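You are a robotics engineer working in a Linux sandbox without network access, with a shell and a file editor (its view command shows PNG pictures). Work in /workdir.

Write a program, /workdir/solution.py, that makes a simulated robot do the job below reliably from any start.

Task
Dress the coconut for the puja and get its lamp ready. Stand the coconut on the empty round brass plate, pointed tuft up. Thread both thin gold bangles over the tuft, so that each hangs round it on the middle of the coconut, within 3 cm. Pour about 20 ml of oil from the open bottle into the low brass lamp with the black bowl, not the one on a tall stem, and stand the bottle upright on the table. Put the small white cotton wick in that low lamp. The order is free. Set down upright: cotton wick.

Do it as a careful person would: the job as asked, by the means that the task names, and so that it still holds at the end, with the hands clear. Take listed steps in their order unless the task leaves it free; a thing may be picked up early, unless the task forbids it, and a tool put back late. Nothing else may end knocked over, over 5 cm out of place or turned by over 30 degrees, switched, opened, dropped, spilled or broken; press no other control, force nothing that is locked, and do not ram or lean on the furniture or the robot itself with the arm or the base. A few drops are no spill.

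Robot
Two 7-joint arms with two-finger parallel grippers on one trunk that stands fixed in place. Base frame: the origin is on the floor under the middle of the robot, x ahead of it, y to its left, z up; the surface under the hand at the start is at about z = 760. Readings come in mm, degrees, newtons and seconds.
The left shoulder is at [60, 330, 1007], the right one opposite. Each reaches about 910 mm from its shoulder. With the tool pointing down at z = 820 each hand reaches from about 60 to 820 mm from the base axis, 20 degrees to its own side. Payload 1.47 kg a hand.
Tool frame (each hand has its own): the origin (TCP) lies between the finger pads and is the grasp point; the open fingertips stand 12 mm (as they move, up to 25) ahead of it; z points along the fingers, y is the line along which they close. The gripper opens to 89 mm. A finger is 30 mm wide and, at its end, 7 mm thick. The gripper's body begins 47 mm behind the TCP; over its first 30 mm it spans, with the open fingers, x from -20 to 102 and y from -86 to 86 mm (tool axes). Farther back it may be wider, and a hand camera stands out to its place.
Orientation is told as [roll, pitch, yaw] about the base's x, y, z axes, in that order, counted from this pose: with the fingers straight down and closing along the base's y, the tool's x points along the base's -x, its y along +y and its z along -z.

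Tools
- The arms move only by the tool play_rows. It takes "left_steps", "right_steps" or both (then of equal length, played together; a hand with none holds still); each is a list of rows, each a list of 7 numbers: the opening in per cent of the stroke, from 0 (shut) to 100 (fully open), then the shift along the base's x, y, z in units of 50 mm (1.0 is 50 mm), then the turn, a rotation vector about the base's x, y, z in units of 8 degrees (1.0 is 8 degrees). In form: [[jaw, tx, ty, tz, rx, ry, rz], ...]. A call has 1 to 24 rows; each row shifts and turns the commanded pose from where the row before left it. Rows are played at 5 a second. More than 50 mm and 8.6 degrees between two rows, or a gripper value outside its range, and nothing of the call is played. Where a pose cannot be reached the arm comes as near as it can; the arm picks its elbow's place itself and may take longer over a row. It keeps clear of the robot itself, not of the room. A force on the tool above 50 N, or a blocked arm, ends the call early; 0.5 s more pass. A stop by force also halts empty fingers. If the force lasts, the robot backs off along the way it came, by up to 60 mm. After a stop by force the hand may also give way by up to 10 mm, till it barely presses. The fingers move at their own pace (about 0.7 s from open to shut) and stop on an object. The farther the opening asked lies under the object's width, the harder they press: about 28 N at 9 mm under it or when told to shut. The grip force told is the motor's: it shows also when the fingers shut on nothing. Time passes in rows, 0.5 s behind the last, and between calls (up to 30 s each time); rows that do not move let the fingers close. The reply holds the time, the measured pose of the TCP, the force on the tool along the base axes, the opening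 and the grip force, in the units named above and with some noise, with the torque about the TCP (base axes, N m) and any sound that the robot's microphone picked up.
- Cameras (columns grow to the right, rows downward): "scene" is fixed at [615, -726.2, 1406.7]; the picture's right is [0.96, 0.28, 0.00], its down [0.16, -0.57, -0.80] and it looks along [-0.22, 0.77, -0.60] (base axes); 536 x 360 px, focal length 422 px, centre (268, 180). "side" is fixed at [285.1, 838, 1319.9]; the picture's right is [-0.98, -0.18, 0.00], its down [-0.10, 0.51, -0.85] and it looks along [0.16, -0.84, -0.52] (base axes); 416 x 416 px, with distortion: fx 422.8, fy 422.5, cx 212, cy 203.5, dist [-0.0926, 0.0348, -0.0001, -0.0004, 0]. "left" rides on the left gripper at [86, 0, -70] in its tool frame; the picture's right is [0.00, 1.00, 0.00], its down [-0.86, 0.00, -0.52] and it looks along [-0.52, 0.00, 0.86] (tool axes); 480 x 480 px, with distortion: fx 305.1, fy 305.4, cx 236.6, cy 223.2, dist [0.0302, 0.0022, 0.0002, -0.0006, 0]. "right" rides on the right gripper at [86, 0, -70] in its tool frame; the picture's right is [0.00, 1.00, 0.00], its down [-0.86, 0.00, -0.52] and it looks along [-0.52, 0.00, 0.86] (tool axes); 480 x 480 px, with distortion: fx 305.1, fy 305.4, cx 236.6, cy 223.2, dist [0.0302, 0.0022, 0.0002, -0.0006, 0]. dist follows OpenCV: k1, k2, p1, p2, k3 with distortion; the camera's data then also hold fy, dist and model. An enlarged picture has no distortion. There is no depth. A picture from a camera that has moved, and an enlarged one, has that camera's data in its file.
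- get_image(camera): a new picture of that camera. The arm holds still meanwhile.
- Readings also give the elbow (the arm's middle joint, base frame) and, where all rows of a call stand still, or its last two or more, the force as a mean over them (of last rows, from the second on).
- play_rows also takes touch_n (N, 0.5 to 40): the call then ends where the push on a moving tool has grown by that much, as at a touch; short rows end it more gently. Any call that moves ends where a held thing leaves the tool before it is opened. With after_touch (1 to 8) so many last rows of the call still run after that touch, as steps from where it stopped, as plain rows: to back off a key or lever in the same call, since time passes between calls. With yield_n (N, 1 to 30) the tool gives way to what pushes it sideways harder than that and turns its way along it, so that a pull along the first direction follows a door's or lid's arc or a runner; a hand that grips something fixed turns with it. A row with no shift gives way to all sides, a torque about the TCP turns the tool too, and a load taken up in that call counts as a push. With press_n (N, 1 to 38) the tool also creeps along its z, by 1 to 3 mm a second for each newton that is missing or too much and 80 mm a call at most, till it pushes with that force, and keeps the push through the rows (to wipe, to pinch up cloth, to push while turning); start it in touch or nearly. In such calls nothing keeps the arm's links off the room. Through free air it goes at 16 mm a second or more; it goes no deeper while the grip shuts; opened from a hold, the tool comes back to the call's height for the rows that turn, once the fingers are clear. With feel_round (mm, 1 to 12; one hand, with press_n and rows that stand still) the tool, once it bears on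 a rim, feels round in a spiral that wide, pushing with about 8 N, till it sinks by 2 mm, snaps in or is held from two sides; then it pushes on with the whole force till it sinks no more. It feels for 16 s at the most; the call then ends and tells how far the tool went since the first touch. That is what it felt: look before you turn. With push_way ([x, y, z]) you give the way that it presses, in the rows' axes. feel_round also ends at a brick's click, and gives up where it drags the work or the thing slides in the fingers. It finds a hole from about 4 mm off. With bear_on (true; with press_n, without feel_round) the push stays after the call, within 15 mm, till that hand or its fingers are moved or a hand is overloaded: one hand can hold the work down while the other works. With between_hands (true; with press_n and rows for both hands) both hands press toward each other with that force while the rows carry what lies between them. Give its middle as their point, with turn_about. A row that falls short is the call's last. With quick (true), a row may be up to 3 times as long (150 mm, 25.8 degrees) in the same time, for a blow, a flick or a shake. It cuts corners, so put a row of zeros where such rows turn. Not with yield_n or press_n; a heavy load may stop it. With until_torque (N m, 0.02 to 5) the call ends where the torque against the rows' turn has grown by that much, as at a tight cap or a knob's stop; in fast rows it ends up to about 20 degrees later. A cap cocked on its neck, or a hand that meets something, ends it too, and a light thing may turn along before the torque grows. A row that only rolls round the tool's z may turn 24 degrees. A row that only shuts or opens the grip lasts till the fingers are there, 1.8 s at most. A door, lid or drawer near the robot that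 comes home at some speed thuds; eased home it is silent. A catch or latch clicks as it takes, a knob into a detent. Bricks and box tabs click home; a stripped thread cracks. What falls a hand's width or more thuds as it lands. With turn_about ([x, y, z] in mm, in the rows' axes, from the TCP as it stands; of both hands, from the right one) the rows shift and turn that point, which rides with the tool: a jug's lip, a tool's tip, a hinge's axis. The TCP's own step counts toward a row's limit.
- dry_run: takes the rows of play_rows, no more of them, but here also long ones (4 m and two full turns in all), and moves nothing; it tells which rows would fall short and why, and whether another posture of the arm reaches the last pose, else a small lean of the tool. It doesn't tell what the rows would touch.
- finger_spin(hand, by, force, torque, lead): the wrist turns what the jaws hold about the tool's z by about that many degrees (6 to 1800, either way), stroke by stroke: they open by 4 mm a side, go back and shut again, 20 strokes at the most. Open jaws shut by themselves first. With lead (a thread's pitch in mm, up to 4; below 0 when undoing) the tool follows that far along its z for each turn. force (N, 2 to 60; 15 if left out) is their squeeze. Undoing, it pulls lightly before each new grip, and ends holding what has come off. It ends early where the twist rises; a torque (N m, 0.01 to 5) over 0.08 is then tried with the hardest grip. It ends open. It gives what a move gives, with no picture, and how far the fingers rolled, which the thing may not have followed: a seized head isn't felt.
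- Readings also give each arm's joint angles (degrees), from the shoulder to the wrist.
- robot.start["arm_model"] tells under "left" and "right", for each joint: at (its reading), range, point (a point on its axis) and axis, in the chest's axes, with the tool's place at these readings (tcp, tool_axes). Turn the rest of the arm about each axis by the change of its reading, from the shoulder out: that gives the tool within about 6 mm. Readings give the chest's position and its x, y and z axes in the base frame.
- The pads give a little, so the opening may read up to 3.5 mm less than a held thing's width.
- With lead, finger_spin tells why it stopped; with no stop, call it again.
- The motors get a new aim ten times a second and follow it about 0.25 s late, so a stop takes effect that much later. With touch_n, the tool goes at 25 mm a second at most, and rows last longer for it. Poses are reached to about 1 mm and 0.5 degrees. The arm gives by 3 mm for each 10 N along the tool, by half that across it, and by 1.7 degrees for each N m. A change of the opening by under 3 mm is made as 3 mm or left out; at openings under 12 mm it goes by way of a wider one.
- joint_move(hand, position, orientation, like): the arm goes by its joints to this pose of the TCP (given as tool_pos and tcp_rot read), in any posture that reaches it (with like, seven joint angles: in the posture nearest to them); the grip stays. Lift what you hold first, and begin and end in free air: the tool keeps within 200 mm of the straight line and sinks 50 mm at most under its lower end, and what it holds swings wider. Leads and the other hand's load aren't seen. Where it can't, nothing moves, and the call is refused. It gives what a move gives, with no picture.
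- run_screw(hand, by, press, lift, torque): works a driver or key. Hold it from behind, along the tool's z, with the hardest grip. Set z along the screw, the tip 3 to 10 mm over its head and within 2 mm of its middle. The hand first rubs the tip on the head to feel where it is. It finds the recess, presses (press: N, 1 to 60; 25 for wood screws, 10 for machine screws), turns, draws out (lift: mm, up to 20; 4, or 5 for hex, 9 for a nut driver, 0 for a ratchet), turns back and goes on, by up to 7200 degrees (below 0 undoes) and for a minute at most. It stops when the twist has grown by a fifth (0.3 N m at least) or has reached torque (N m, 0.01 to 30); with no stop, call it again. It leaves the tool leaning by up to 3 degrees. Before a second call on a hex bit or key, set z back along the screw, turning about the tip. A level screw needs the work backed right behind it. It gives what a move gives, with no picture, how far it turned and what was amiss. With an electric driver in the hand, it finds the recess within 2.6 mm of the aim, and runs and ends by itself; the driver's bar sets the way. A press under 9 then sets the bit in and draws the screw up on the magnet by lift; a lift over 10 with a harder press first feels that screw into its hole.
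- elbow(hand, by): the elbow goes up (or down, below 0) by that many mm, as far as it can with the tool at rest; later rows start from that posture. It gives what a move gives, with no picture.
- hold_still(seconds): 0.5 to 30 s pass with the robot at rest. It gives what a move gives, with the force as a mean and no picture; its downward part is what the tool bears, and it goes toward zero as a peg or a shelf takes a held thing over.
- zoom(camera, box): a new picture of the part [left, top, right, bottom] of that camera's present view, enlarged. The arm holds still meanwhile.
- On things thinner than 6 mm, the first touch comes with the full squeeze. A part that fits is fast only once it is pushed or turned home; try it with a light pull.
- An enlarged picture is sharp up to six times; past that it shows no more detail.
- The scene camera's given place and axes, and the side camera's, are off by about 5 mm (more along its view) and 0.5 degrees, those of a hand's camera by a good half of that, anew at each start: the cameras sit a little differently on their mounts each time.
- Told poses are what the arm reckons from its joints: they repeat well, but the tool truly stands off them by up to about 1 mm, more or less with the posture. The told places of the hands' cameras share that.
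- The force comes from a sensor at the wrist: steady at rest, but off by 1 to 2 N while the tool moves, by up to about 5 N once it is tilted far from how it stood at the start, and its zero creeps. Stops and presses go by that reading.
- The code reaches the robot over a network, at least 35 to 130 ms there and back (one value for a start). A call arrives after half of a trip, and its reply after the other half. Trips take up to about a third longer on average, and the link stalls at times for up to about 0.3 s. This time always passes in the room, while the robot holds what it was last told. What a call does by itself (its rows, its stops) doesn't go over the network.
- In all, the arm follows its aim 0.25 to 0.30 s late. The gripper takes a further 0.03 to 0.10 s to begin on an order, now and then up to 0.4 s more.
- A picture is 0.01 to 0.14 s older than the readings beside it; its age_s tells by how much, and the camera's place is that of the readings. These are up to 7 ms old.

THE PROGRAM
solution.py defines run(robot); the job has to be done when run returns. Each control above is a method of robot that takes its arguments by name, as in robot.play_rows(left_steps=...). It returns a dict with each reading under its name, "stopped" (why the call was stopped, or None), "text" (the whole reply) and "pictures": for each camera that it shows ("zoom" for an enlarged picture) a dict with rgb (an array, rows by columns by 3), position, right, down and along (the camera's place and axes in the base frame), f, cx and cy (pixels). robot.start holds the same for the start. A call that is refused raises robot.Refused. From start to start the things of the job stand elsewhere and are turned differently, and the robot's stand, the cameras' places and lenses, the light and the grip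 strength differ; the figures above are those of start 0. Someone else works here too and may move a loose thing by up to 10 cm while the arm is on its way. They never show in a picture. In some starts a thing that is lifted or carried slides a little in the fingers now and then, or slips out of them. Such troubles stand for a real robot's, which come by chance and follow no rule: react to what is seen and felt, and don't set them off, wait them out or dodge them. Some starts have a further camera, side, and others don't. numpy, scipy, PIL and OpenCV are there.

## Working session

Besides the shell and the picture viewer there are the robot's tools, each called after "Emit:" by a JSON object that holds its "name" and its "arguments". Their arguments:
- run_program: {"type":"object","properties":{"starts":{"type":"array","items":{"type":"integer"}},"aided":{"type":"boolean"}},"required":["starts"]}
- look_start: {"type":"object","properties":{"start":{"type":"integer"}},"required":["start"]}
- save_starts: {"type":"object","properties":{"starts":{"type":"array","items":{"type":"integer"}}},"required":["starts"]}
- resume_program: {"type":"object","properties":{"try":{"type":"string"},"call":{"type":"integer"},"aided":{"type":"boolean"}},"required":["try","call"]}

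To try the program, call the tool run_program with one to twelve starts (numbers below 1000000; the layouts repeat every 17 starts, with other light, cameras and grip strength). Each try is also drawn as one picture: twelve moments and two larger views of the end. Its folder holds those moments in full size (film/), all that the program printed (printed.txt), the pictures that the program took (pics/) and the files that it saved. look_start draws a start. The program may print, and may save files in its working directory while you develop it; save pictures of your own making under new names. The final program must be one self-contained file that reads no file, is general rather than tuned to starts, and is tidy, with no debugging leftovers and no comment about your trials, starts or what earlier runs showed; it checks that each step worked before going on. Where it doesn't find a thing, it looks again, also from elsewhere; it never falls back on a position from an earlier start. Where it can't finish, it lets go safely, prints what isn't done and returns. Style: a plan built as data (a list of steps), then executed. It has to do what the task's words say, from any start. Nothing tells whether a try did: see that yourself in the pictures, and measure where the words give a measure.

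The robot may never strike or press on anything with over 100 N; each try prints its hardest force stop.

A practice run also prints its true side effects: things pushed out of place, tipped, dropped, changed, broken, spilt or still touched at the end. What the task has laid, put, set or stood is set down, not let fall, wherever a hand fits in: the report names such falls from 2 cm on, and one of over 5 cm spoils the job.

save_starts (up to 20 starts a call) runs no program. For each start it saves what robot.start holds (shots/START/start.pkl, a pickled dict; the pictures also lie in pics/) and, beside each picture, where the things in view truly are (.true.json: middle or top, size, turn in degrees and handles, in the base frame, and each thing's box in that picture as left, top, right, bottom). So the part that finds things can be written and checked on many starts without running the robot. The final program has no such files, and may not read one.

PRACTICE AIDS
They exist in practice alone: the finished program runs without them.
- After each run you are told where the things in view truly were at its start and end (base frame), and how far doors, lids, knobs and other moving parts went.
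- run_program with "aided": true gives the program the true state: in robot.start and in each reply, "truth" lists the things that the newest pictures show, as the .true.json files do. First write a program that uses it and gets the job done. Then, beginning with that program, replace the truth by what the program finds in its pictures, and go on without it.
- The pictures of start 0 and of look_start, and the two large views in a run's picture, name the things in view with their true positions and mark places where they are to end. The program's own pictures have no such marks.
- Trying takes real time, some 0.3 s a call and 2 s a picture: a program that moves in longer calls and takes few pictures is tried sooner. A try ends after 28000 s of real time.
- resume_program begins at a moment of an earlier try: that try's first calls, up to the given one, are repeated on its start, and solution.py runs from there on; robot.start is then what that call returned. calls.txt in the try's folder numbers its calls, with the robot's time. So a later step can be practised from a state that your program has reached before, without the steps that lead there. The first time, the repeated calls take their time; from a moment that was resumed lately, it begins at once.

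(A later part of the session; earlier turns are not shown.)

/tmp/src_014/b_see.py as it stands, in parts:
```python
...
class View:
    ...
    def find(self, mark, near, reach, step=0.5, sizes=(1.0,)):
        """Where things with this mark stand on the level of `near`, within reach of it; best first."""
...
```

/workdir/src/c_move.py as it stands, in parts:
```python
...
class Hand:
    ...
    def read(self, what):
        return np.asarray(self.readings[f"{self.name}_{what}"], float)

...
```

View /tmp/o.png

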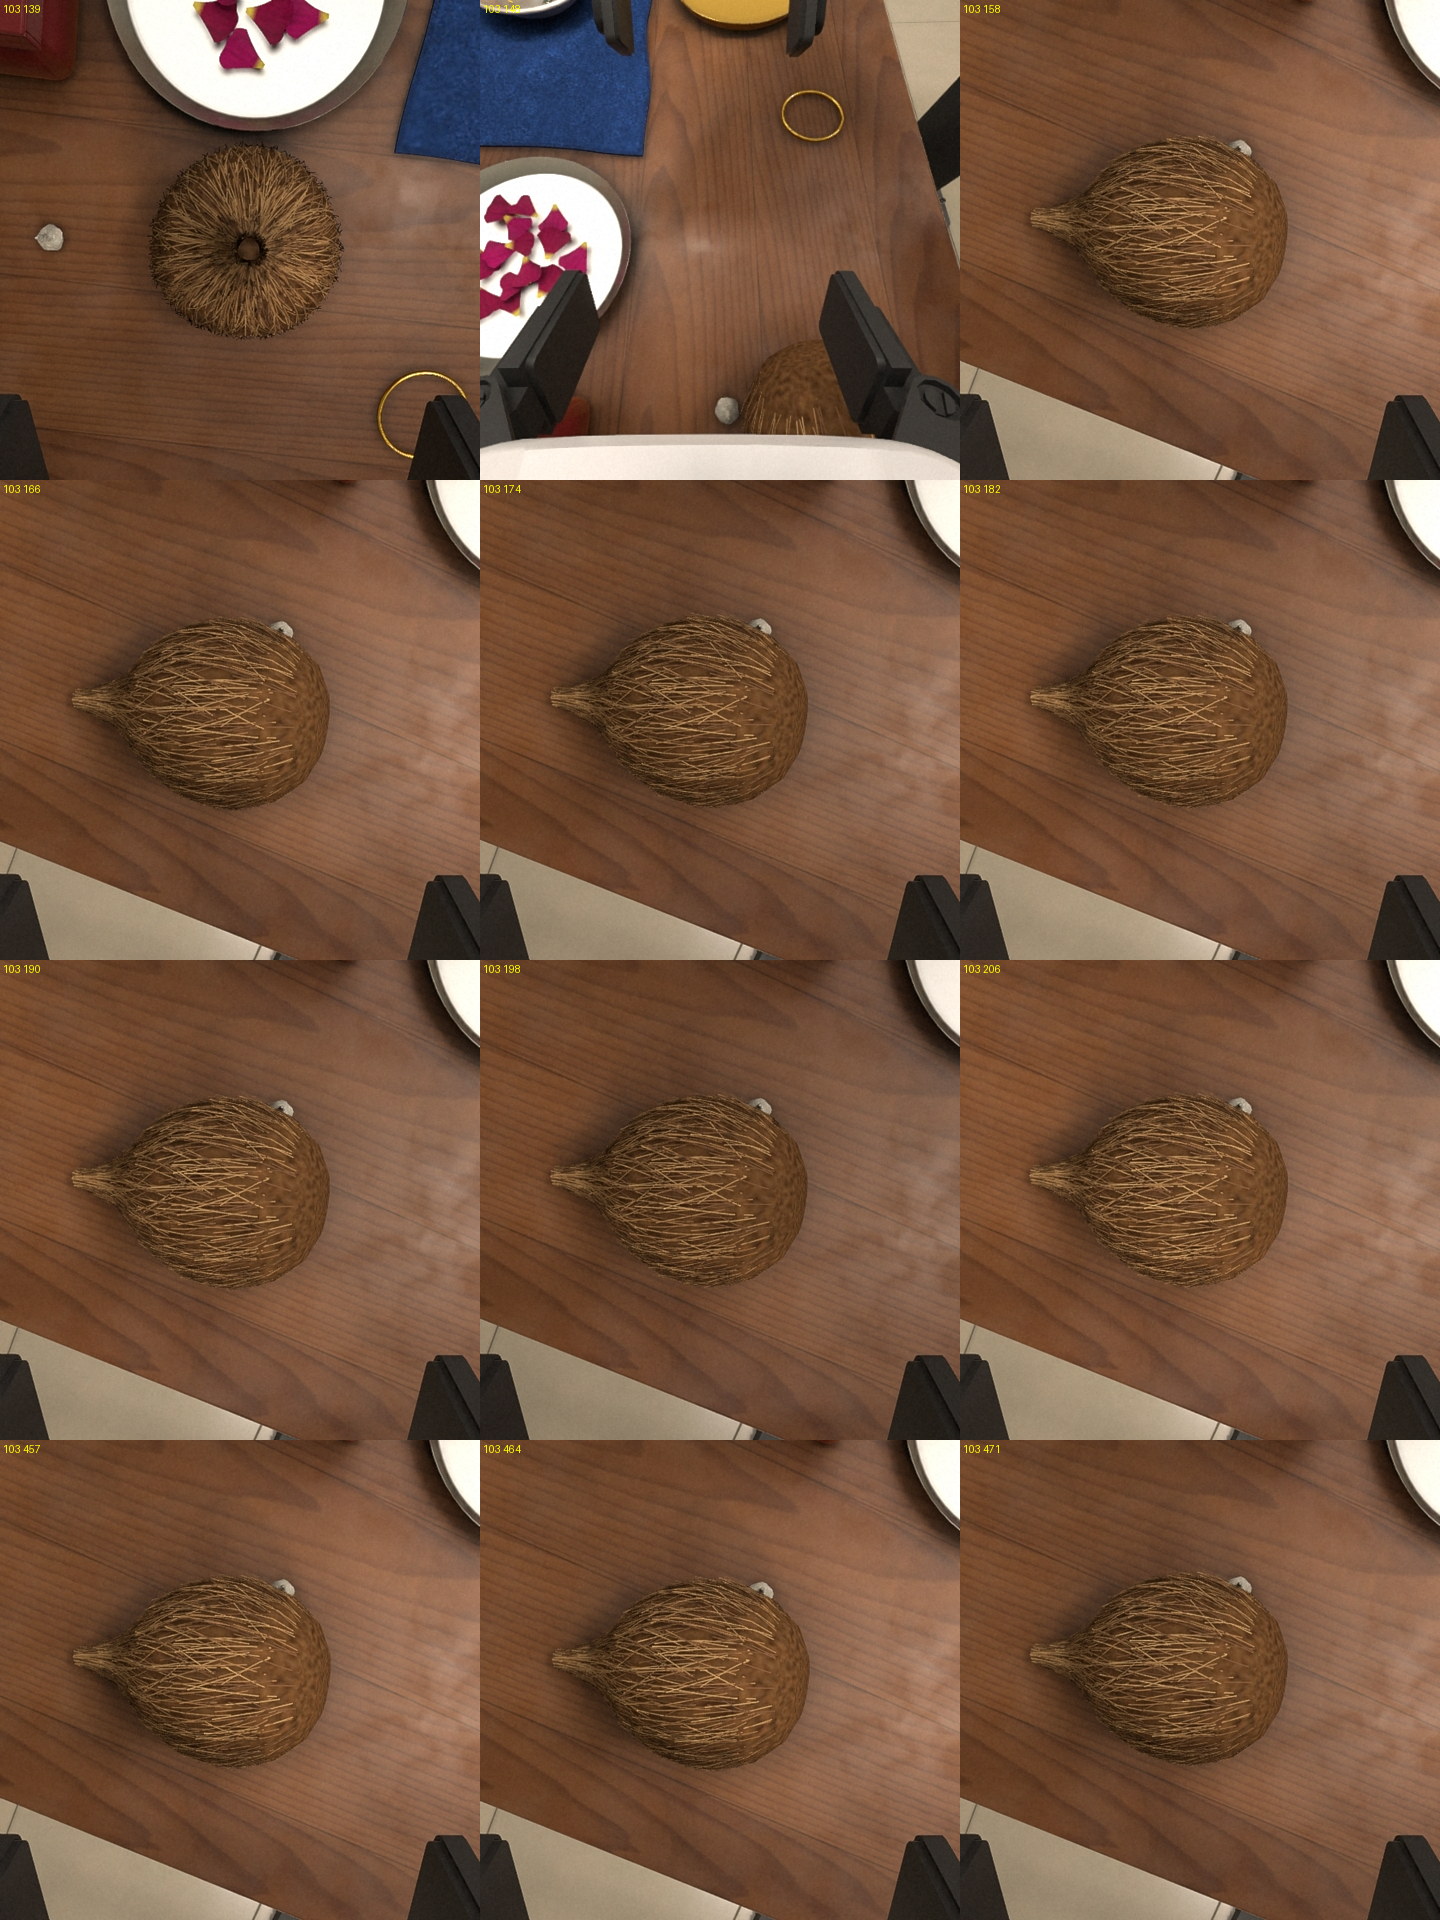

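```bash
cd /workdir; awk '/^table/{f=1} f{print} /could not find/{if(f) exit}' runs/017_start110/log.txt | cut -c1-300 | head -50; grep -h "SETBACK" runs/017_*/log.txt | sort | uniq -c; for r in runs/017_*; do echo $r $(grep -h '^poured' $r/log.txt | cut -c8-12); done
```

```text
table [ 384.4 -271.7  772.5]
    #178 t199.3 1 r [383.9, -271.7, 776.5] F [-0.1, -0.4, 0.1] w 88.8 J [-53, -6, 66, 158, 13, 25, -29]
    #179 t200.3 1 r [384.0, -271.9, 776.6] F [0.2, -0.7, 0.6] w 78.0 J [-53, -6, 66, 158, 13, 25, -29]
    #180 t201.1 1 r [383.9, -271.9, 777.5] F [0.0, -0.3, 0.2] w 78.0 J [-53, -6, 66, 158, 14, 25, -30]
    #181 t202.7 1 r [384.9, -271.5, 779.5] F [0.4, -1.0, 6.1] w 68.4 J [-52, -7, 65, 158, 14, 26, -30]
carry at 853.0
    #182 t204.1 4 r [383.9, -271.7, 789.3] F [0.0, -0.6, -0.1] w 68.4 J [-49, -10, 62, 157, 20, 29, -34]
    #183 t205.7 5 r [384.1, -271.5, 852.8] F [0.1, -0.3, 0.0] w 68.4 J [-39, -25, 50, 154, 27, 46, -40]
    #184 t207.8 8 r [431.5, -142.5, 852.9] F [0.1, 0.1, 0.2] w 68.4 J [-57, -1, 84, 138, 2, 42, -15]
    #185 t209.6 6 r [431.4, -142.4, 964.7] F [0.1, -0.2, -0.3] w 68.4 J [-40, -22, 61, 127, 21, 65, -30]
    #186 t210.9 9 l [373.0, 388.3, 1142.7] F [0.0, -0.1, 0.1] w 88.8 J [-33, -60, 8, 146, 26, 62, -32] r [452.9, -83.6, 965.4] F [-0.2, -0.2, -0.2] w 0.0 J [-55, -9, 84, 118, 10, 64, -16] STOP stopped in row 4 (right hand): the held thing left the tool; the commanded pose is now the measured one hea
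    #187 t212.3 1 r [452.7, -84.1, 965.4] F [-0.3, 0.0, 0.0] w 88.8 J [-55, -9, 83, 118, 10, 64, -16]
SETBACK thread the first bangle stopped in row 4 (right hand): the held thing left the tool; the commanded pose is now the measured one
    #188 t215.3 12 l [373.3, 280.0, 1143.1] F [-0.2, -0.1, 0.1] w 88.8 J [-29, -68, 22, 145, 32, 65, -18] r [373.3, -279.8, 1142.5] F [-0.1, -0.1, -0.5] w 88.8 J [-31, -68, 22, 145, 33, 66, -19]
     #189 get_image left
     #190 get_image right
plate [(0.67, [495.0, 33.0]), (0.54, [495.0, 30.0])]
coconut [(0.48, [498.0, 33.0]), (0.64, [500.0, 30.0])]
lamp [(0.76, [388.0, -154.0])]
bottle [(0.64, [580.0, -303.0])]
bangle [(0.68, [376.0, 256.0])]
wick [(0.99, [522.0, 378.0])]
edge 315.0
    #191 t218.8 10 l [455.4, 59.7, 1008.1] F [0.0, -0.1, 0.2] w 88.8 J [-30, -28, 58, 131, 36, 47, -26] r [373.4, -320.1, 1141.9] F [-0.3, -0.3, -0.5] w 88.8 J [-33, -66, 18, 146, 31, 65, -25]
     #192 zoom left
confirm coconut [499.5  30.  760. ] [Sighting(score=0.9386560916900635, at=array([500. ,  32.5, 760. ]))]
spokes 2.6511803
roomiest left Pose(at=array([376.5, 256.5, 772. ]), heading=-43.07391885825037, tilt=0) 0.5
    #193 t221.2 8 l [375.6, 257.0, 965.3] F [0.0, -0.2, 0.3] w 88.8 J [-30, -36, 36, 143, 22, 69, -50]
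     #194 zoom left
confirm bangle [376.5 256.5 760. ] [Sighting(score=0.9214321374893188, at=array([377.5, 253.5, 760. ]))]
    #195 t223.7 9 l [377.5, 253.7, 836.1] F [-0.1, -0.2, 0.3] w 88.8 J [-32, -21, 48, 155, 24, 41, -47]
     #196 zoom left
confirm bangle [377.5 253.5 760. ] [Sighting(score=0.8146566152572632, at=array([378.5, 253.5, 760. ]))]
    #197 t225.5 5 l [378.4, 253.3, 788.4] F [-0.3, 0.0, 0.0] w 88.8 J [-38, -9, 55, 158, 15, 28, -40]
    #198 t228.7 16 l [378.4, 253.3, 772.3] F [0.0, -0.2, 1.0] w 88.8 J [-42, -3, 57, 158, 7, 24, -34] STOP stopped in row 13 (left hand): the force on the tool changed by as much as was asked; the commanded pose now l
table [378.4 253.3 772.3]
    #199 t229.5 1 l [378.5, 253.4, 776.4] F [0.0, -0.1, 0.2] w 88.8 J [-41, -5, 56, 158, 9, 25, -36]
    #200 t230.5 1 l [378.6, 253.4, 776.4] F [0.2, 0.0, 0.3] w 78.0 J [-41, -5, 56, 158, 9, 25, -36]
    #201 t231.2 1 l [378.5, 253.3, 777.7] F [0.0, -0.1, 0.3] w 78.0 J [-40, -5, 56, 158, 10, 25, -37]
    #202 t232.8 1 l [379.1, 253.1, 779.7] F [-1.3, -1.1, 6.9] w 67.2 J [-40, -6, 56, 158, 11, 26, -37]
carry at 792.8
    #203 t234.2 4 l [378.6, 253.3, 789.9] F [0.1, 0.1, -0.1] w 67.2 J [-38, -9, 54, 158, 16, 29, -40]
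    #204 t235.0 1 l [378.2, 253.6, 793.2] F [0.4, -0.2, 0.2] w 67.2 J [-37, -10, 53, 158, 16, 30, -41]
    #205 t236.4 4 l [408.7, 199.1, 793.1] F [0.0, 0.0, -0.2] w 67.2 J [-41, 2, 61, 149, -4, 29, -11]
    #206 t239.0 10 l [408.2, 199.1, 965.2] F [-0.1, -0.1, -0.1] w 67.2 J [-32, -28, 47, 135, 22, 66, -33]
    #207 t241.3 9 l [500.8, 32.8, 969.0] F [-0.1, -0.1, 0.0] w 67.2 J [-20, 23, 64, 101, -22, 70, 15] r [372.9, -347.6, 1142.2] F [-0.3, -0.2, -0.4] w 88.8 J [-33, -64, 14, 146, 30, 64, -28]
     #208 get_image left
confirm coconut [500.   32.5 760. ] [Sighting(score=0.6085742712020874, at=array([494.,  37., 760.]))]
    #209 t244.5 8 l [500.1, 32.1, 918.4] F [0.4, -0.3, 0.1] w 67.2 J [-19, 26, 62, 106, -26, 63, 18]
      3 SETBACK see that the coconut is still on the plate the coconut is not upright
      7 SETBACK stand the coconut on the plate the coconut is not upright
      1 SETBACK stand the coconut on the plate the coconut is not where it was
      8 SETBACK stand the wick in the lamp could not find the wick
      2 SETBACK stand the wick in the lamp the wick is not where it was
      6 SETBACK thread the first bangle a pose is out of reach
      1 SETBACK thread the first bangle stopped in row 4 (right hand): the held thing left the tool; the commanded pose is now the measured one
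      1 SETBACK thread the first bangle stopped in row 7 (right hand): the held thing left the tool; the commanded pose is now the measured one
      6 SETBACK thread the second bangle a pose is out of reach
      6 SETBACK thread the second bangle could not find the bangle
      1 SETBACK thread the second bangle stopped in row 4 (left hand): the held thing left the tool; the commanded pose is now the measured one
runs/017_start100 0.0 8 21.72
runs/017_start101 0.0 8 21.72
runs/017_start102 0.0 8 21.13
runs/017_start103 0.0 8 18.92
runs/017_start104 0.0 8 18.92
runs/017_start105 0.0 8 21.72
runs/017_start106 0.0 8 20.03
runs/017_start107 0.0 8 16.72 21.13
runs/017_start108 0.0 8 18.92
runs/017_start109 0.0 8 21.72
runs/017_start110 0.0 8 21.13
runs/017_start111 0.0 8 21.72
```

View /workdir/runs/017_start110/film.png

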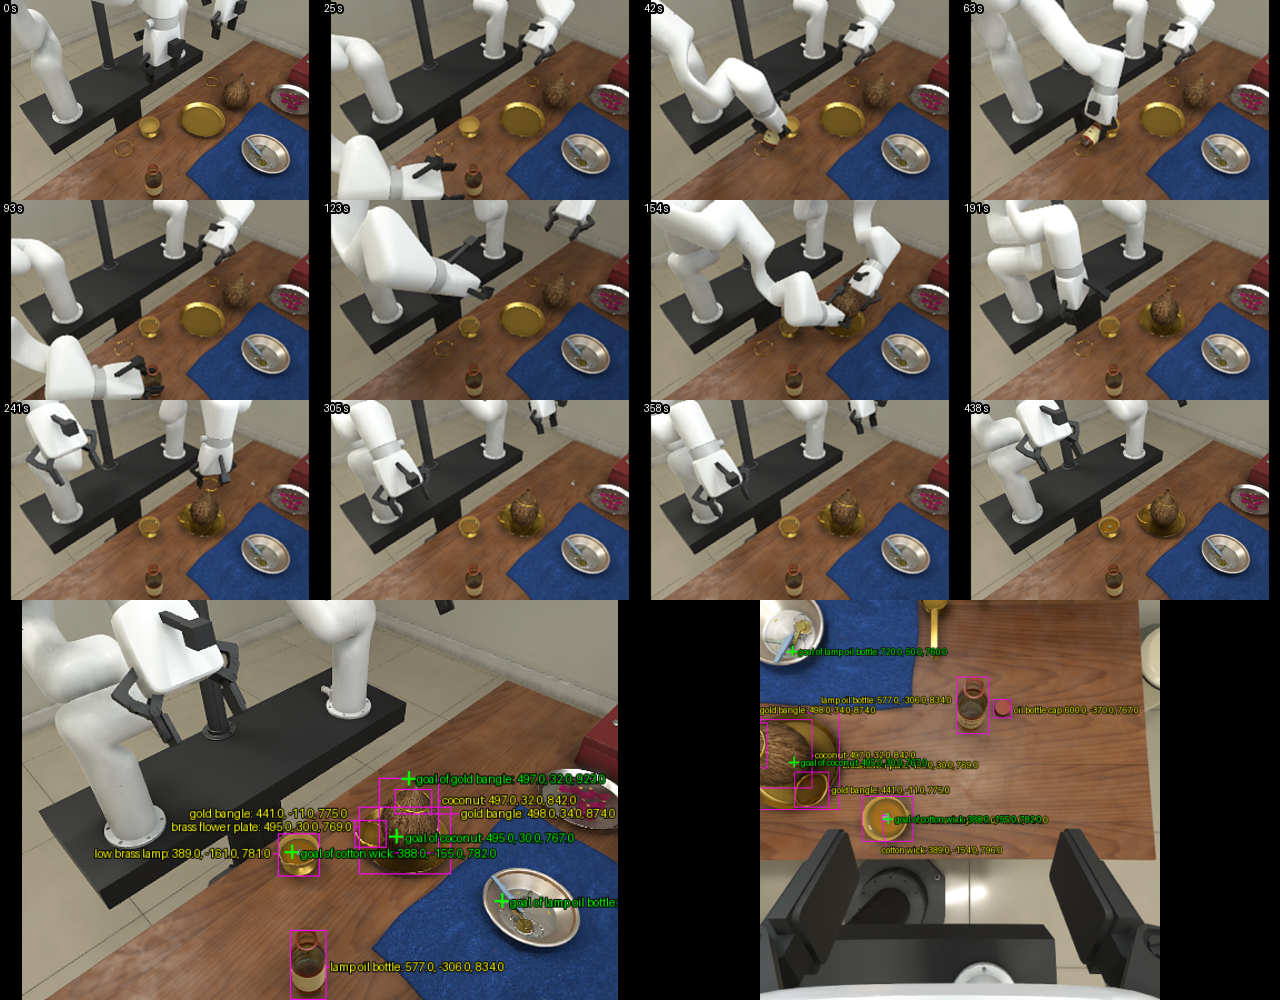

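```bash
cd /workdir; python3 - <<'E'
import glob,re
for r in sorted(glob.glob('runs/01[2-7]_*')):
    last=None;L=open(r+'/log.txt').read().split('\n')
    tg=None; what=None
    for i,l in enumerate(L):
        m=re.match(r'\s+#\d+ t([\d.]+)',l)
        if m:
            t=float(m[1])
            if re.search(r'w 6[5-9]\.\d',l) and (tg is None): tg=t
            if 'left the tool' in l: print(r,'t',t,'since grasp',None if tg is None else round(t-tg,1),l[l.find(' ',12):][:60], '|', re.findall(r'w [\d.]+',L[i-1]))
            if not re.search(r'w 6[5-9]\.\d',l): tg=None
        if l.startswith('SETBACK') and ('slip' in l or 'slid' in l): print(r,l[:120])
    s=[l.split('[')[1].rstrip(']').split()[-1] for l in L if l.startswith('in hand')]
    if s and min(map(float,s))<-4: print(r,'bottle slid',s)
E
```

```text
runs/012_start0 bottle slid ['-6.', '-6.']
runs/012_start8 t 210.8 since grasp None  1 l [373.5, 253.7, 785.7] F [1.2, 0.9, 1.7] w 22.8 J [-69,  | ['w 77.9']
runs/012_start8 t 332.8 since grasp 9.9  17 r [519.4, 171.4, 966.0] F [0.0, 0.3, -0.1] w 0.0 J [67,  | ['w 68.4', 'w 21', 'w 21']
runs/013_start17 bottle slid ['0.', '-4.', '-6.']
runs/013_start19 t 438.5 since grasp None  21 r [418.7, -224.1, 864.2] F [-0.5, 0.2, -0.2] w 0.0 J [-1 | ['w 2.4']
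runs/013_start20 t 523.2 since grasp None  10 l [485.5, 305.7, 811.4] F [-0.1, 0.2, -0.2] w 0.0 J [8,  | ['w 3.6']
runs/013_start20 t 588.5 since grasp None  12 r [435.8, -273.5, 862.8] F [-0.8, -0.9, 0.2] w 0.0 J [13 | ['w 2.3']
runs/013_start21 t 366.8 since grasp 5.4  11 l [372.8, 387.2, 1142.4] F [-0.4, -0.8, 0.3] w 88.4 J [- | ['w 68.4']
runs/013_start22 bottle slid ['-6.', '-6.', '-6.']
runs/013_start23 bottle slid ['-8.', '-8.', '-8.']
runs/013_start24 t 432.3 since grasp None  9 r [429.3, 128.4, 868.6] F [0.0, -0.5, 0.1] w 0.0 J [31, 3 | []
runs/013_start25 t 463.0 since grasp None  14 l [421.4, 241.2, 812.0] F [0.1, -0.4, 0.3] w 0.0 J [-47, | ['w 2.3']
runs/013_start26 bottle slid ['4.', '-4.', '-6.']
runs/014_start30 bottle slid ['0.', '-10.', '0.', '0.', '-2.']
runs/014_start33 t 623.6 since grasp 13.7  24 r [539.9, -14.5, 900.0] F [0.0, 0.5, 2.0] w 53.2 J [26,  | ['w 68.5']
runs/014_start33 bottle slid ['-4.', '-6.', '-6.']
runs/014_start45 t 620.2 since grasp 6.7  12 l [586.0, 43.6, 968.8] F [0.1, -0.7, 1.1] w 0.0 J [0, 31 | ['w 68.0']
runs/016_start31 t 546.7 since grasp None  1 r [399.0, -270.4, 777.3] F [0.4, 0.0, 0.3] w 78.1 J [-77, | ['w 79.4']
runs/016_start45 t 173.6 since grasp 5.8  7 r [492.0, -128.9, 883.4] F [-0.1, -0.2, 0.2] w 0.0 J [-40 | ['w 66.9']
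runs/017_start102 bottle slid ['-8.', '-8.', '-8.', '-12.', '-12.']
runs/017_start104 t 201.7 since grasp 2.1  10 r [429.4, -139.3, 913.3] F [0.0, -0.1, -0.2] w 0.0 J [-4 | ['w 68.4']
runs/017_start104 t 273.4 since grasp 9.0  9 l [531.4, 160.0, 966.2] F [-0.2, -0.1, 0.0] w 0.0 J [-40, | ['w 68.4']
runs/017_start110 t 210.9 since grasp 8.2  9 l [373.0, 388.3, 1142.7] F [0.0, -0.1, 0.1] w 88.8 J [-33 | ['w 68.4']
```

```bash
cd /workdir; python3 - <<'E'
import glob,re
out=[]
for r in sorted(glob.glob('runs/01[3-7]_*')):
    L=open(r+'/log.txt').read().split('\n')
    for i,l in enumerate(L):
        if l.startswith('table'):
            calls=[x for x in L[i+1:i+30] if x.startswith('    #')]
            g=calls[3]
            ws=[];res='?'
            for x in L[i+1:i+40]:
                if 'left the tool' in x: res='SLIP';break
                if x.startswith('seat'): res='ok';break
                if x.startswith('SETBACK'): res=x[:70];break
            h=g.split()[3]
            ws=[re.search(h+r' \[[^\]]*\] F \[[^\]]*\] w ([\d.]+)',c) for c in calls[3:11]]
            print(r[5:],h,l[6:],re.search(r'\[[^\]]*\] F \[[^\]]*\]',g)[0],[w[1] for w in ws if w],res)
E
```

```text
013_start17 l [525.6 367.3 772.4] [526.7, 367.6, 779.5] F [0.4, 0.5, 4.8] ['66.8', '66.8', '66.8', '66.8', '66.8', '66.8', '88.8', '88.8'] ok
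013_start17 r [ 484.4 -187.8  772. ] [485.3, -188.1, 779.6] F [0.1, 0.4, 3.8] ['67.6', '67.6', '67.6', '67.6', '67.6', '67.6', '88.4', '88.4'] ok
013_start18 r [ 489.6 -133.6  772.4] [490.0, -133.1, 780.0] F [0.4, 0.1, 3.9] ['66.9', '66.9', '66.9', '66.9', '66.9', '53.2', '88.9', '88.9'] ok
013_start18 l [468.2 237.9 772.1] [468.9, 237.5, 779.5] F [-2.7, 1.2, 9.5] ['66.4', '66.4', '66.4', '66.4', '66.4', '66.4', '88.4', '88.4'] ok
013_start19 l [512.  391.5 772.3] [512.6, 391.8, 779.3] F [-1.5, -0.4, 4.6] ['68.3', '68.3', '68.3', '68.3', '68.3', '68.3', '88.4', '88.4'] ok
013_start19 r [ 432.3 -132.6  773. ] [432.9, -133.0, 779.8] F [0.5, 0.5, 4.2] ['68.3', '68.3', '68.3', '68.3', '68.3', '68.3', '88.4', '88.4'] ok
013_start20 l [436.2 353.1 772.7] [436.9, 352.6, 779.6] F [-0.6, -1.6, 4.6] ['68.0', '68.0', '68.0', '68.0', '68.0', '68.0', '88.7', '88.7'] ok
013_start20 r [ 409.4 -201.2  772.4] [410.4, -200.2, 779.6] F [1.0, -0.2, 4.2] ['67.1', '67.1', '67.1', '67.1', '67.1', '67.1', '88.7', '88.7'] ok
013_start21 l [474.6 325.4 772.3] [475.2, 325.2, 779.2] F [-0.7, -1.2, 4.2] ['68.4', '68.4', '68.4', '68.4', '68.4', '68.4', '88.4', '88.4'] ok
013_start21 r [ 414.9 -157.1  773.3] [416.1, -157.1, 780.0] F [0.0, -1.8, 4.6] ['68.4', '68.4', '68.4', '0.0', '81.2', '88.7', '88.7', '88.7'] SLIP
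013_start21 r [387.7 -42.  772.9] [387.8, -42.2, 780.1] F [-0.9, -2.0, 5.2] ['68.4', '68.4', '68.4', '68.4', '68.4', '68.4', '88.4', '88.4'] ok
013_start22 l [379.4 315.1 772.4] [379.5, 314.7, 779.4] F [-1.1, -2.5, 5.1] ['68.4', '68.4', '68.4', '68.4', '68.4', '68.4', '88.3', '88.3'] ok
013_start23 l [440.6 205.8 773.1] [441.5, 204.7, 780.2] F [-1.2, -1.9, 4.1] ['67.5', '67.5', '67.5', '67.5', '67.5', '67.5', '89.0', '89.0'] ok
013_start23 r [ 419.4 -219.8  772.5] [420.4, -219.9, 779.7] F [-0.2, 1.1, 5.5] ['67.8', '67.8', '67.8', '67.8', '67.8', '67.8', '89.0', '89.0'] ok
013_start24 l [425.4 186.8 772.4] [426.6, 187.6, 779.9] F [-2.4, 2.7, 9.6] ['66.4', '66.4', '66.4', '66.4', '66.4', '66.4', '88.4', '88.4'] ok
013_start24 r [ 558.8 -321.2  771.8] [559.3, -321.0, 779.1] F [0.4, 0.3, 3.5] ['66.4', '66.4', '66.4', '66.4', '66.4', '66.4', '88.4', '88.4'] ok
013_start25 l [374.  247.  772.8] [374.9, 246.4, 779.9] F [0.3, -0.6, 5.9] ['66.7', '66.7', '66.7', '66.7', '66.7', '66.7', '88.9', '88.9'] ok
013_start25 r [ 379.6 -264.6  772.5] [380.1, -264.7, 779.6] F [0.9, -0.4, 5.3] ['68.2', '68.2', '68.2', '68.2', '68.2', '68.2', '88.5', '88.5'] ok
013_start26 r [433.9 -91.9 772.1] [435.6, -92.0, 779.5] F [-0.2, -1.3, 4.0] ['67.1', '67.1', '67.1', '67.1', '67.1', '67.1', '88.9', '88.9'] ok
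013_start26 l [468.  323.1 772.5] [468.1, 322.8, 779.6] F [-0.3, -0.5, 4.5] ['68.1', '68.1', '68.1', '68.1', '68.1', '68.1', '88.9', '88.9'] ok
013_start27 r [ 474.7 -170.7  772.9] [475.5, -170.8, 779.6] F [0.2, 1.0, 3.7] ['68.4', '68.4', '68.4', '68.4', '68.4', '68.4', '88.4', '88.4'] ok
013_start27 l [432.7 130.  773.1] [432.6, 130.0, 779.5] F [-1.1, 0.6, 3.3] ['68.4', '68.4', '68.4', '68.4', '68.4', '68.4', '88.4', '88.4'] ok
013_start28 l [445.5 237.  772.2] [446.6, 236.9, 779.6] F [1.4, 0.2, 5.1] ['68.0', '68.0', '68.0', '68.0', '68.0', '68.0', '88.9', '88.9'] ok
013_start28 r [ 457.  -187.1  772.9] [457.5, -186.7, 779.7] F [-1.1, 1.7, 5.1] ['67.1', '67.1', '67.1', '67.1', '67.1', '66.4', '88.9', '88.9'] ok
014_start29 l [361.7 245.8 772.3] [362.2, 246.6, 779.5] F [0.2, 1.9, 5.0] ['68.1', '68.1', '67.6', '67.6', '67.6', '67.6', '88.4', '88.4'] ok
014_start29 r [ 374.5 -264.2  772.8] [375.3, -263.9, 779.9] F [0.2, -0.1, 3.6] ['67.1', '67.1', '67.1', '67.1', '67.1', '67.1', '88.9', '88.9'] ok
014_start30 l [397.  113.  772.4] [398.1, 112.9, 779.4] F [-0.9, 0.9, 4.7] ['68.0', '68.0', '68.0', '68.0', '68.0', '68.0', '88.8', '88.8'] ok
014_start30 r [ 440.1 -212.3  772. ] [440.5, -211.3, 778.9] F [-1.3, 1.1, 4.6] ['68.5', '68.5', '68.5', '68.5', '68.5', '68.5', '88.8', '88.8'] ok
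014_start31 l [350.9 165.6 772.4] [352.0, 165.9, 779.6] F [0.3, 0.7, 5.8] ['67.5', '67.5', '67.5', '67.5', '67.5', '67.5', '88.3', '88.3'] ok
014_start32 r [ 553.1 -185.3  772.4] [554.2, -185.0, 779.6] F [0.1, 0.3, 3.1] ['68.1', '68.1', '68.1', '68.1', '68.1', '68.1', '68.1', '88.8'] ok
014_start32 l [383.  306.2 772.2] [382.9, 306.4, 779.2] F [-2.2, 0.0, 6.3] ['68.1', '68.1', '68.1', '68.1', '68.1', '68.1', '88.8', '88.8'] ok
014_start33 l [434.7 224.8 772.5] [435.6, 224.4, 779.8] F [-1.6, 1.9, 8.9] ['68.5', '68.5', '68.5', '68.5', '68.5', '68.5', '88.8', '88.8'] ok
014_start33 r [ 493.7 -194.9  771.9] [494.2, -194.6, 779.1] F [0.5, 0.2, 3.0] ['68.5', '68.5', '68.5', '68.5', '68.5', '53.2', '88.5', '88.5'] SLIP
014_start34 r [ 486.8 -189.7  772.6] [487.6, -189.3, 779.8] F [0.3, 0.5, 4.6] ['67.6', '67.6', '67.6', '67.6', '67.6', '67.6', '88.3', '88.3'] ok
014_start34 l [525.9 366.9 772.4] [527.2, 367.0, 780.0] F [0.2, -0.3, 5.7] ['66.7', '66.7', '66.7', '66.7', '66.7', '66.7', '88.7', '88.7'] ok
014_start35 r [ 483.6 -139.6  772. ] [484.4, -139.6, 779.3] F [-0.6, -1.6, 4.5] ['66.7', '66.7', '66.7', '66.7', '66.7', '66.7', '88.8', '88.8'] ok
014_start35 l [474.1 239.2 771.9] [474.5, 238.4, 779.2] F [-1.6, 0.0, 6.0] ['66.5', '66.5', '66.5', '66.5', '66.5', '66.5', '88.3', '88.3'] ok
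014_start36 l [513.8 396.9 772.4] [514.1, 397.4, 779.7] F [-1.6, 0.2, 4.4] ['68.4', '68.4', '68.4', '68.4', '68.4', '68.4', '88.4', '88.4'] ok
014_start36 r [ 434.4 -140.   772.8] [434.4, -140.2, 779.5] F [0.1, 0.3, 5.0] ['68.4', '68.4', '68.4', '68.4', '68.4', '68.4', '88.4', '88.4'] ok
014_start37 r [ 406.  -211.   772.6] [406.2, -210.6, 779.7] F [-1.0, 1.1, 6.7] ['67.7', '67.7', '67.7', '67.7', '67.7', '67.7', '88.7', '88.7'] ok
014_start37 l [434.6 363.9 772.3] [435.6, 363.3, 779.2] F [0.8, -1.0, 3.5] ['68.4', '68.4', '68.4', '68.4', '68.4', '68.4', '88.7', '88.7'] ok
014_start38 r [ 418.6 -160.3  772.2] [418.4, -159.8, 779.2] F [-2.1, -0.9, 5.9] ['68.5', '68.5', '68.5', '68.5', '68.5', '68.5', '88.3', '88.3'] ok
014_start38 l [476.1 331.6 772.3] [476.0, 332.3, 779.6] F [-1.9, 0.3, 4.8] ['68.5', '68.5', '68.5', '68.5', '68.5', '68.5', '88.3', '88.3'] ok
014_start39 l [383.3 321.2 772.9] [383.9, 321.5, 780.0] F [-1.9, -1.1, 6.8] ['68.4', '68.4', '68.4', '68.4', '68.4', '68.4', '88.7', '88.7'] ok
014_start39 r [ 394.6 -233.2  772.6] [394.8, -232.5, 779.8] F [-1.0, 1.1, 4.5] ['67.7', '67.7', '67.7', '67.7', '67.7', '67.7', '88.7', '88.7'] ok
014_start45 r [ 453.6 -186.1  772.7] [454.9, -186.4, 779.6] F [-0.6, -1.4, 5.4] ['66.9', '66.9', '66.9', '66.9', '66.9', '66.4', '88.3', '88.3'] ok
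014_start45 l [447.1 241.5 772.4] [447.9, 241.0, 779.7] F [0.1, -0.7, 5.8] ['68.0', '68.0', '68.0', '0.0', '88.8', '88.8', '88.8', '88.8'] SLIP
016_start18 r [ 488.7 -137.9  772.6] [488.5, -137.8, 779.7] F [-0.8, -0.7, 4.5] ['66.9', '66.9', '66.9', '66.9', '66.9', '88.9', '88.9', '88.9'] ok
016_start18 l [472.5 244.  772.3] [473.4, 243.0, 779.5] F [0.0, -0.4, 5.3] ['66.4', '66.4', '66.4', '66.4', '66.4', '88.4', '88.4', '88.4'] ok
016_start31 l [350.9 167.2 772.4] [351.4, 167.2, 779.7] F [-3.2, 1.4, 8.9] ['67.5', '67.5', '67.5', '67.5', '67.5', '88.3', '88.3', '88.3'] ok
016_start31 r [ 403.7 -271.   772.5] [404.9, -270.5, 779.9] F [-0.4, 1.5, 8.9] ['66.6', '66.6', '66.6', '66.6', '66.6', '66.6', '66.6', '66.6'] SETBACK thread the second bangle a pose is out of reach
016_start31 r [ 402.3 -270.1  772.6] [402.9, -269.6, 779.8] F [-0.5, 0.5, 6.1] ['66.6', '66.6', '66.6', '66.6', '66.6', '66.6', '66.6', '66.6'] SETBACK thread the second bangle a pose is out of reach
016_start31 r [ 400.9 -270.4  772.6] [402.2, -269.8, 779.4] F [0.8, -0.9, 5.7] ['68.5', '68.5', '68.5', '68.5', '68.5', '68.5', '68.5', '68.5'] SETBACK thread the second bangle a pose is out of reach
016_start31 r [ 399.7 -271.1  772.4] [399.9, -270.8, 779.7] F [-1.9, -0.6, 6.8] ['68.5', '68.5', '68.5', '68.5', '68.5', '68.5', '68.5', '68.5'] SETBACK thread the second bangle a pose is out of reach
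016_start31 r [ 399.4 -269.8  772.4] [399.1, -270.2, 777.3] F [0.4, 0.2, 0.3] ['89.0', '89.0', '89.0', '89.0', '89.0', '89.0', '89.0', '89.0'] SLIP
016_start31 r [ 398.7 -269.7  772.3] [399.7, -269.2, 779.4] F [-0.4, 0.2, 6.7] ['68.5', '68.5', '68.5', '68.5', '68.5', '68.5', '68.5', '68.5'] SETBACK thread the second bangle a pose is out of reach
016_start37 r [ 406.6 -209.6  772.3] [407.1, -209.9, 779.5] F [-1.5, 0.0, 7.5] ['67.7', '67.7', '67.7', '67.7', '67.7', '67.7', '67.7', '67.7'] ok
016_start37 l [434.  363.9 772.4] [435.3, 363.2, 779.2] F [0.5, -1.2, 4.6] ['68.4', '68.4', '68.4', '68.4', '68.4', '68.4', '68.4', '68.4'] ok
016_start45 r [ 454.7 -187.   772.2] [455.1, -186.7, 779.7] F [-1.7, -1.9, 8.7] ['66.9', '66.9', '66.9', '66.9', '0.0', '88.8', '88.8', '88.8'] SLIP
016_start45 r [ 493.  -104.1  772.3] [494.0, -104.5, 779.3] F [0.4, -0.9, 3.8] ['68.5', '68.5', '68.5', '68.5', '68.5', '88.8', '88.8', '88.8'] ok
016_start45 l [449.2 238.9 772.2] [449.5, 238.2, 779.6] F [-1.2, -2.7, 7.0] ['67.5', '67.5', '67.5', '67.5', '67.5', '67.5', '67.5', '67.5'] ok
017_start100 r [ 552.6 -184.8  772.3] [552.9, -184.5, 779.6] F [-0.1, -0.8, 3.2] ['68.0', '68.0', '68.0', '68.0', '68.0', '68.0', '68.0', '68.0'] ok
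017_start100 l [381.5 304.6 772.3] [382.0, 305.3, 779.4] F [-0.4, 0.1, 6.0] ['68.0', '68.0', '68.0', '68.0', '68.0', '68.0', '68.0', '68.0'] ok
017_start101 r [ 492.7 -194.2  772.2] [493.3, -194.2, 779.7] F [-1.4, 1.1, 5.3] ['68.0', '68.0', '68.0', '68.0', '68.0', '88.8', '88.8', '88.8'] ok
017_start101 l [437.9 227.6 772.3] [438.6, 228.2, 779.8] F [0.1, 2.0, 5.6] ['68.4', '68.4', '68.4', '68.4', '68.4', '68.4', '68.4', '68.4'] ok
017_start102 l [525.5 371.1 772.6] [526.3, 371.5, 780.0] F [0.3, -1.2, 3.5] ['67.2', '67.2', '67.2', '67.2', '67.2', '67.2', '67.2', '67.2'] ok
017_start102 r [ 479.8 -192.1  772.6] [480.2, -192.1, 779.8] F [-1.3, 0.4, 5.5] ['67.6', '67.6', '67.6', '67.6', '67.6', '88.8', '88.8', '88.8'] ok
017_start104 r [ 430.  -140.4  772.5] [430.2, -139.6, 779.3] F [-1.0, -0.2, 3.4] ['68.4', '0.0', '82.4', '88.4', '88.4', '88.4', '88.4', '88.4'] SLIP
017_start104 r [ 418.2 -132.1  772.1] [418.8, -131.6, 779.5] F [0.2, 0.4, 4.6] ['67.6', '67.6', '67.6', '67.6', '67.6', '88.4', '88.4', '88.4'] ok
017_start104 l [511.1 397.4 772.4] [511.5, 398.3, 779.4] F [-0.3, 0.9, 4.0] ['68.4', '68.4', '68.4', '68.4', '68.4', '0.0', '88.9', '88.9'] SLIP
017_start104 l [603.1 193.6 772.4] [603.9, 192.6, 779.7] F [-0.5, -1.8, 3.9] ['68.1', '68.1', '68.1', '68.1', '68.1', '88.9', '88.9', '88.9'] ok
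017_start105 l [437.6 357.1 772.2] [438.0, 357.2, 779.2] F [-1.1, -1.9, 6.8] ['68.3', '68.3', '68.3', '68.3', '68.3', '68.3', '68.3', '68.3'] ok
017_start105 r [ 410.  -209.6  772.2] [410.0, -209.5, 779.3] F [-3.0, -0.2, 8.0] ['67.7', '67.7', '67.7', '67.7', '67.7', '67.7', '67.7', '67.7'] ok
017_start106 l [476.1 330.7 772.4] [476.4, 330.3, 779.3] F [0.0, -1.6, 2.8] ['68.4', '68.4', '68.4', '68.4', '68.4', '68.4', '68.4', '68.4'] ok
017_start106 r [ 416.4 -160.8  772.3] [417.0, -161.2, 779.3] F [-0.1, -1.1, 2.6] ['68.4', '68.4', '68.4', '68.4', '68.4', '68.4', '68.4', '68.4'] ok
017_start107 l [389.4 322.4 772.6] [390.2, 322.8, 779.5] F [-3.0, 0.7, 7.7] ['68.5', '68.5', '68.5', '68.5', '68.5', '68.5', '68.5', '68.5'] ok
017_start107 r [ 393.8 -233.9  772.7] [395.1, -233.2, 779.8] F [-2.5, -0.8, 8.9] ['67.2', '67.2', '67.2', '67.2', '67.2', '67.2', '67.2', '67.2'] ok
017_start108 r [ 423.3 -222.1  772.5] [423.3, -222.6, 779.1] F [-3.1, -1.3, 7.3] ['68.0', '68.0', '68.0', '68.0', '68.0', '68.0', '68.0', '68.0'] ok
017_start108 l [439.7 212.  772.3] [439.7, 211.4, 779.3] F [-3.0, -0.1, 7.5] ['67.7', '67.7', '67.7', '67.7', '67.7', '88.4', '88.4', '88.4'] ok
017_start109 r [ 562.  -326.9  771.1] [562.1, -327.7, 778.6] F [0.0, -1.2, 4.0] ['66.7', '66.7', '66.7', '66.7', '66.7', '66.7', '66.7', '57.4'] ok
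017_start109 l [429.2 196.5 772.4] [429.5, 195.6, 779.8] F [-0.2, -0.2, 5.9] ['67.3', '67.3', '67.3', '67.3', '67.3', '67.3', '67.3', '67.3'] ok
017_start110 r [ 384.4 -271.7  772.5] [384.9, -271.5, 779.5] F [0.4, -1.0, 6.1] ['68.4', '68.4', '68.4', '68.4', '68.4', '0.0', '88.8', '88.8'] SLIP
017_start110 l [378.4 253.3 772.3] [379.1, 253.1, 779.7] F [-1.3, -1.1, 6.9] ['67.2', '67.2', '67.2', '67.2', '67.2', '67.2', '67.2', '67.2'] ok
017_start111 r [437.1 -96.6 771.9] [437.3, -96.2, 779.2] F [-2.1, -1.3, 5.7] ['67.7', '67.7', '67.7', '67.7', '67.7', '88.8', '88.8', '88.8'] ok
017_start111 l [468.7 331.4 772.5] [469.7, 331.1, 779.7] F [-0.7, -1.0, 5.3] ['68.5', '68.5', '68.5', '68.5', '68.5', '68.5', '68.5', '68.5'] ok
```

```bash
cd /workdir; for s in 19 20 24 25; do echo == $s; grep -B4 -A3 'left the tool' runs/013_start$s/log.txt | cut -c1-200; done | head -70; grep -h 'wick width' runs/01[3-7]*/log.txt | awk '{print $3}' | sort -n | uniq -c | tr '\n' ' '; diff <(sed -n '/def carry_wick/,/def place_wick/p' runs/013_start19/solution.py) <(sed -n '/def carry_wick/,/def place_wick/p' solution.py)
```

```text
== 19
wick width 2.4
roomiest right Pose(at=array([ 421.5, -296.5,  819. ]), heading=5.294446376364659, tilt=0) 0.0
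carry at 864.0
    #333 t435.0 8 r [409.2, 101.3, 864.3] F [-0.5, 0.6, -0.1] w 2.4 J [15, 29, 41, 104, -23, 56, 15]
    #334 t438.5 21 r [418.7, -224.1, 864.2] F [-0.5, 0.2, -0.2] w 0.0 J [-12, -10, 28, 145, 8, 44, -3] STOP stopped in row 16 (right hand): the held thing left the tool; the commanded pose is now the 
    #335 t439.8 1 r [418.7, -224.5, 864.2] F [-0.6, 0.6, 0.0] w 20.1 J [-12, -10, 28, 145, 7, 44, -3]
    #336 t441.6 6 r [418.4, -223.8, 894.1] F [0.0, 0.4, -0.4] w 20.1 J [-11, -14, 27, 143, 9, 50, -4]
SETBACK stand the wick in the lamp stopped in row 16 (right hand): the held thing left the tool; the commanded pose is now the measured one
    #337 t443.0 4 r [418.5, -224.1, 965.4] F [-0.2, -0.1, -0.7] w 20.1 J [-10, -20, 24, 136, 9, 63, -5]
    #338 t445.5 9 l [373.2, 280.1, 1142.4] F [0.7, -0.3, 0.7] w 88.7 J [-8, -62, 12, 147, 12, 58, -2] r [373.4, -280.2, 1142.6] F [-0.5, 0.1, -0.4] w 20.1 J [-10, -63, 14, 147, 14, 58, -3]
    #339 t446.9 1 r [373.5, -280.1, 1142.6] F [-0.1, 0.2, -0.2] w 88.7 J [-10, -63, 14, 147, 14, 58, -3]
== 20
wick width 2.3
roomiest left Pose(at=array([415., 150., 797.]), heading=-26.886934192476716, tilt=0) 0.0
carry at 812.0
    #396 t522.3 2 l [493.0, 323.0, 811.1] F [-0.2, 0.2, -0.3] w 3.6 J [7, 8, -6, 136, 1, 36, -1]
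    #397 t523.2 10 l [485.5, 305.7, 811.4] F [-0.1, 0.2, -0.2] w 0.0 J [8, 7, -5, 137, 1, 36, 0] STOP stopped in row 3 (left hand): the held thing left the tool; the commanded pose is now the measured
    #398 t524.6 1 l [485.3, 305.4, 811.6] F [-0.3, 0.0, 0.9] w 20.0 J [8, 7, -5, 137, 1, 36, 0]
    #399 t526.4 6 l [485.7, 305.6, 841.5] F [-0.4, 0.0, -0.2] w 20.0 J [8, 3, -5, 136, 0, 41, 0]
SETBACK stand the wick in the lamp stopped in row 3 (left hand): the held thing left the tool; the commanded pose is now the measured one
    #400 t528.4 7 l [485.1, 305.7, 964.9] F [-0.4, -0.3, -0.3] w 20.0 J [8, -8, -4, 126, -1, 62, 1]
    #401 t530.7 8 l [372.9, 279.7, 1141.6] F [1.4, 0.1, -1.5] w 20.0 J [8, -60, 4, 147, -4, 57, 12] r [371.8, -279.3, 1141.1] F [-1.9, -0.5, -2.1] w 88.7 J [9, -60, 3, 147, -5, 57, 13]
    #402 t532.1 1 l [373.1, 279.5, 1141.7] F [1.6, 0.2, -1.6] w 88.7 J [8, -60, 4, 147, -4, 57, 12]
--
wick width 2.3
roomiest right Pose(at=array([ 450. , -344.5,  819. ]), heading=-2.1292469650800507, tilt=0) 0.0
carry at 864.0
    #432 t586.5 8 r [411.8, -122.8, 863.7] F [-0.8, -1.2, 0.3] w 2.3 J [24, -3, 6, 138, 0, 44, 0]
    #433 t588.5 12 r [435.8, -273.5, 862.8] F [-0.8, -0.9, 0.2] w 0.0 J [13, -8, -4, 144, 0, 44, 0] STOP stopped in row 8 (right hand): the held thing left the tool; the commanded pose is now the meas
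    #434 t589.3 1 r [435.9, -274.0, 862.8] F [-0.5, -1.1, 0.2] w 20.0 J [13, -8, -4, 144, 0, 44, 0]
    #435 t591.1 6 r [435.6, -273.2, 892.8] F [-1.2, -0.8, 0.3] w 20.0 J [13, -11, -4, 142, -1, 50, 1]
SETBACK stand the wick in the lamp stopped in row 8 (right hand): the held thing left the tool; the commanded pose is now the measured one
    #436 t592.6 4 r [435.5, -273.5, 966.0] F [-0.9, -0.8, 0.5] w 20.0 J [12, -17, -4, 135, -1, 62, 1]
    #437 t594.8 8 l [373.0, 280.1, 1141.7] F [1.2, 0.0, -1.5] w 88.7 J [9, -60, 3, 147, -5, 57, 13] r [373.9, -280.0, 1142.2] F [-1.9, -1.0, -1.7] w 20.0 J [8, -60, 4, 147, -4, 57, 12]
    #438 t596.2 1 r [373.9, -279.9, 1142.2] F [-1.8, -0.8, -2.0] w 88.7 J [8, -60, 4, 147, -4, 57, 12]
== 24
    #344 t430.4 1 r [428.7, 127.7, 796.3] F [0.1, -0.3, 0.2] w 2.3 J [32, 36, 22, 98, -17, 49, 11]
wick width 2.3
roomiest right Pose(at=array([ 429. , -345.5,  819. ]), heading=-2.405319258026449, tilt=0) 0.0
carry at 874.0
    #345 t432.3 9 r [429.3, 128.4, 868.6] F [0.0, -0.5, 0.1] w 0.0 J [31, 30, 24, 95, -14, 58, 9] STOP stopped in row 8 (right hand): the held thing left the tool; the commanded pose is now the measur
    #346 t433.3 1 r [429.1, 128.3, 869.0] F [0.0, -0.3, 0.0] w 20.0 J [31, 30, 24, 95, -14, 58, 9]
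    #347 t435.1 6 r [429.1, 128.6, 898.6] F [0.1, -0.4, 0.0] w 20.0 J [31, 28, 25, 93, -13, 62, 9]
SETBACK stand the wick in the lamp stopped in row 8 (right hand): the held thing left the tool; the commanded pose is now the measured one
    #348 t436.5 4 r [428.7, 128.5, 965.2] F [0.2, -0.2, -0.1] w 20.0 J [31, 25, 25, 86, -11, 71, 7]
    #349 t440.3 16 l [373.1, 280.2, 1141.5] F [-0.7, 0.6, -0.4] w 88.8 J [-25, -66, 20, 146, 27, 63, -15] r [373.5, -280.3, 1141.9] F [-0.2, -1.0, -0.3] w 20.0 J [6, -60, 5, 147, -2, 57, 10]
    #350 t441.7 1 r [373.8, -280.2, 1142.3] F [-0.2, -0.8, -0.2] w 88.8 J [6, -60, 5, 147, -2, 57, 10]
== 25
wick width 2.3
roomiest left Pose(at=array([370., 170., 797.]), heading=-27.299572211332805, tilt=0) 0.0
carry at 812.0
    #380 t460.4 2 l [521.3, 377.2, 812.4] F [-0.3, 0.1, 0.0] w 2.3 J [-51, 18, 45, 129, -20, 40, 15]
    #381 t463.0 14 l [421.4, 241.2, 812.0] F [0.1, -0.4, 0.3] w 0.0 J [-47, -4, 61, 148, 6, 34, -6] STOP stopped in row 9 (left hand): the held thing left the tool; the commanded pose is now the measu
    #382 t464.3 1 l [421.5, 241.1, 812.0] F [0.2, -0.2, 0.3] w 19.9 J [-47, -4, 61, 148, 6, 34, -6]
    #383 t466.1 6 l [421.9, 241.0, 842.9] F [0.2, 0.2, -0.1] w 19.9 J [-42, -12, 57, 147, 15, 41, -13]
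SETBACK stand the wick in the lamp stopped in row 9 (left hand): the held thing left the tool; the commanded pose is now the measured one
    #384 t468.1 7 l [421.5, 241.7, 965.4] F [0.2, 0.2, 0.0] w 19.9 J [-37, -27, 45, 135, 21, 66, -20]
    #385 t470.5 9 l [373.5, 280.3, 1142.9] F [0.2, 0.0, -0.3] w 19.9 J [-30, -68, 22, 145, 32, 65, -19] r [372.9, -279.5, 1142.5] F [0.0, -0.3, 0.1] w 88.5 J [123, 80, -153, 142, 52, 84, -36]
    #386 t471.6 1 l [373.6, 280.2, 1142.9] F [0.0, 0.2, -0.2] w 88.9 J [-30, -68, 22, 145, 32, 65, -18]
      4 2.2      32 2.3      23 2.4      10 2.5       6 2.6 13c13
<             self.carry_low(hand, goal)
---
>             self.carry_low(hand, goal, "wick")
21c21
<                 self.carry_low(hand, goal)
---
>                 self.carry_low(hand, goal, "wick")
30,41d29
<         return above(goal.at, foot[2])
< 
<     def carry_low(self, hand, goal):
<         """Bring the wick over a goal, no higher than the things on the way require."""
<         bulb = (0, 0, WICK_GRIP - 8, 9)
<         for z in np.arange(max(hand.pose.at[2], goal.at[2]) + 15, HIGH + 25, 10):
<             path = [hand.pose.toward(goal, share).at_height(z) for share in np.linspace(0, 1, 30)]
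<             if self.scene.crowding(path, 5, ["wick"], bulb) < 2:
<                 break
<         dbg('carry at', z)
<         self.body.move({hand: path[0]}, speed=15)
<         self.body.move({hand: path[-1]}, speed=30)
```

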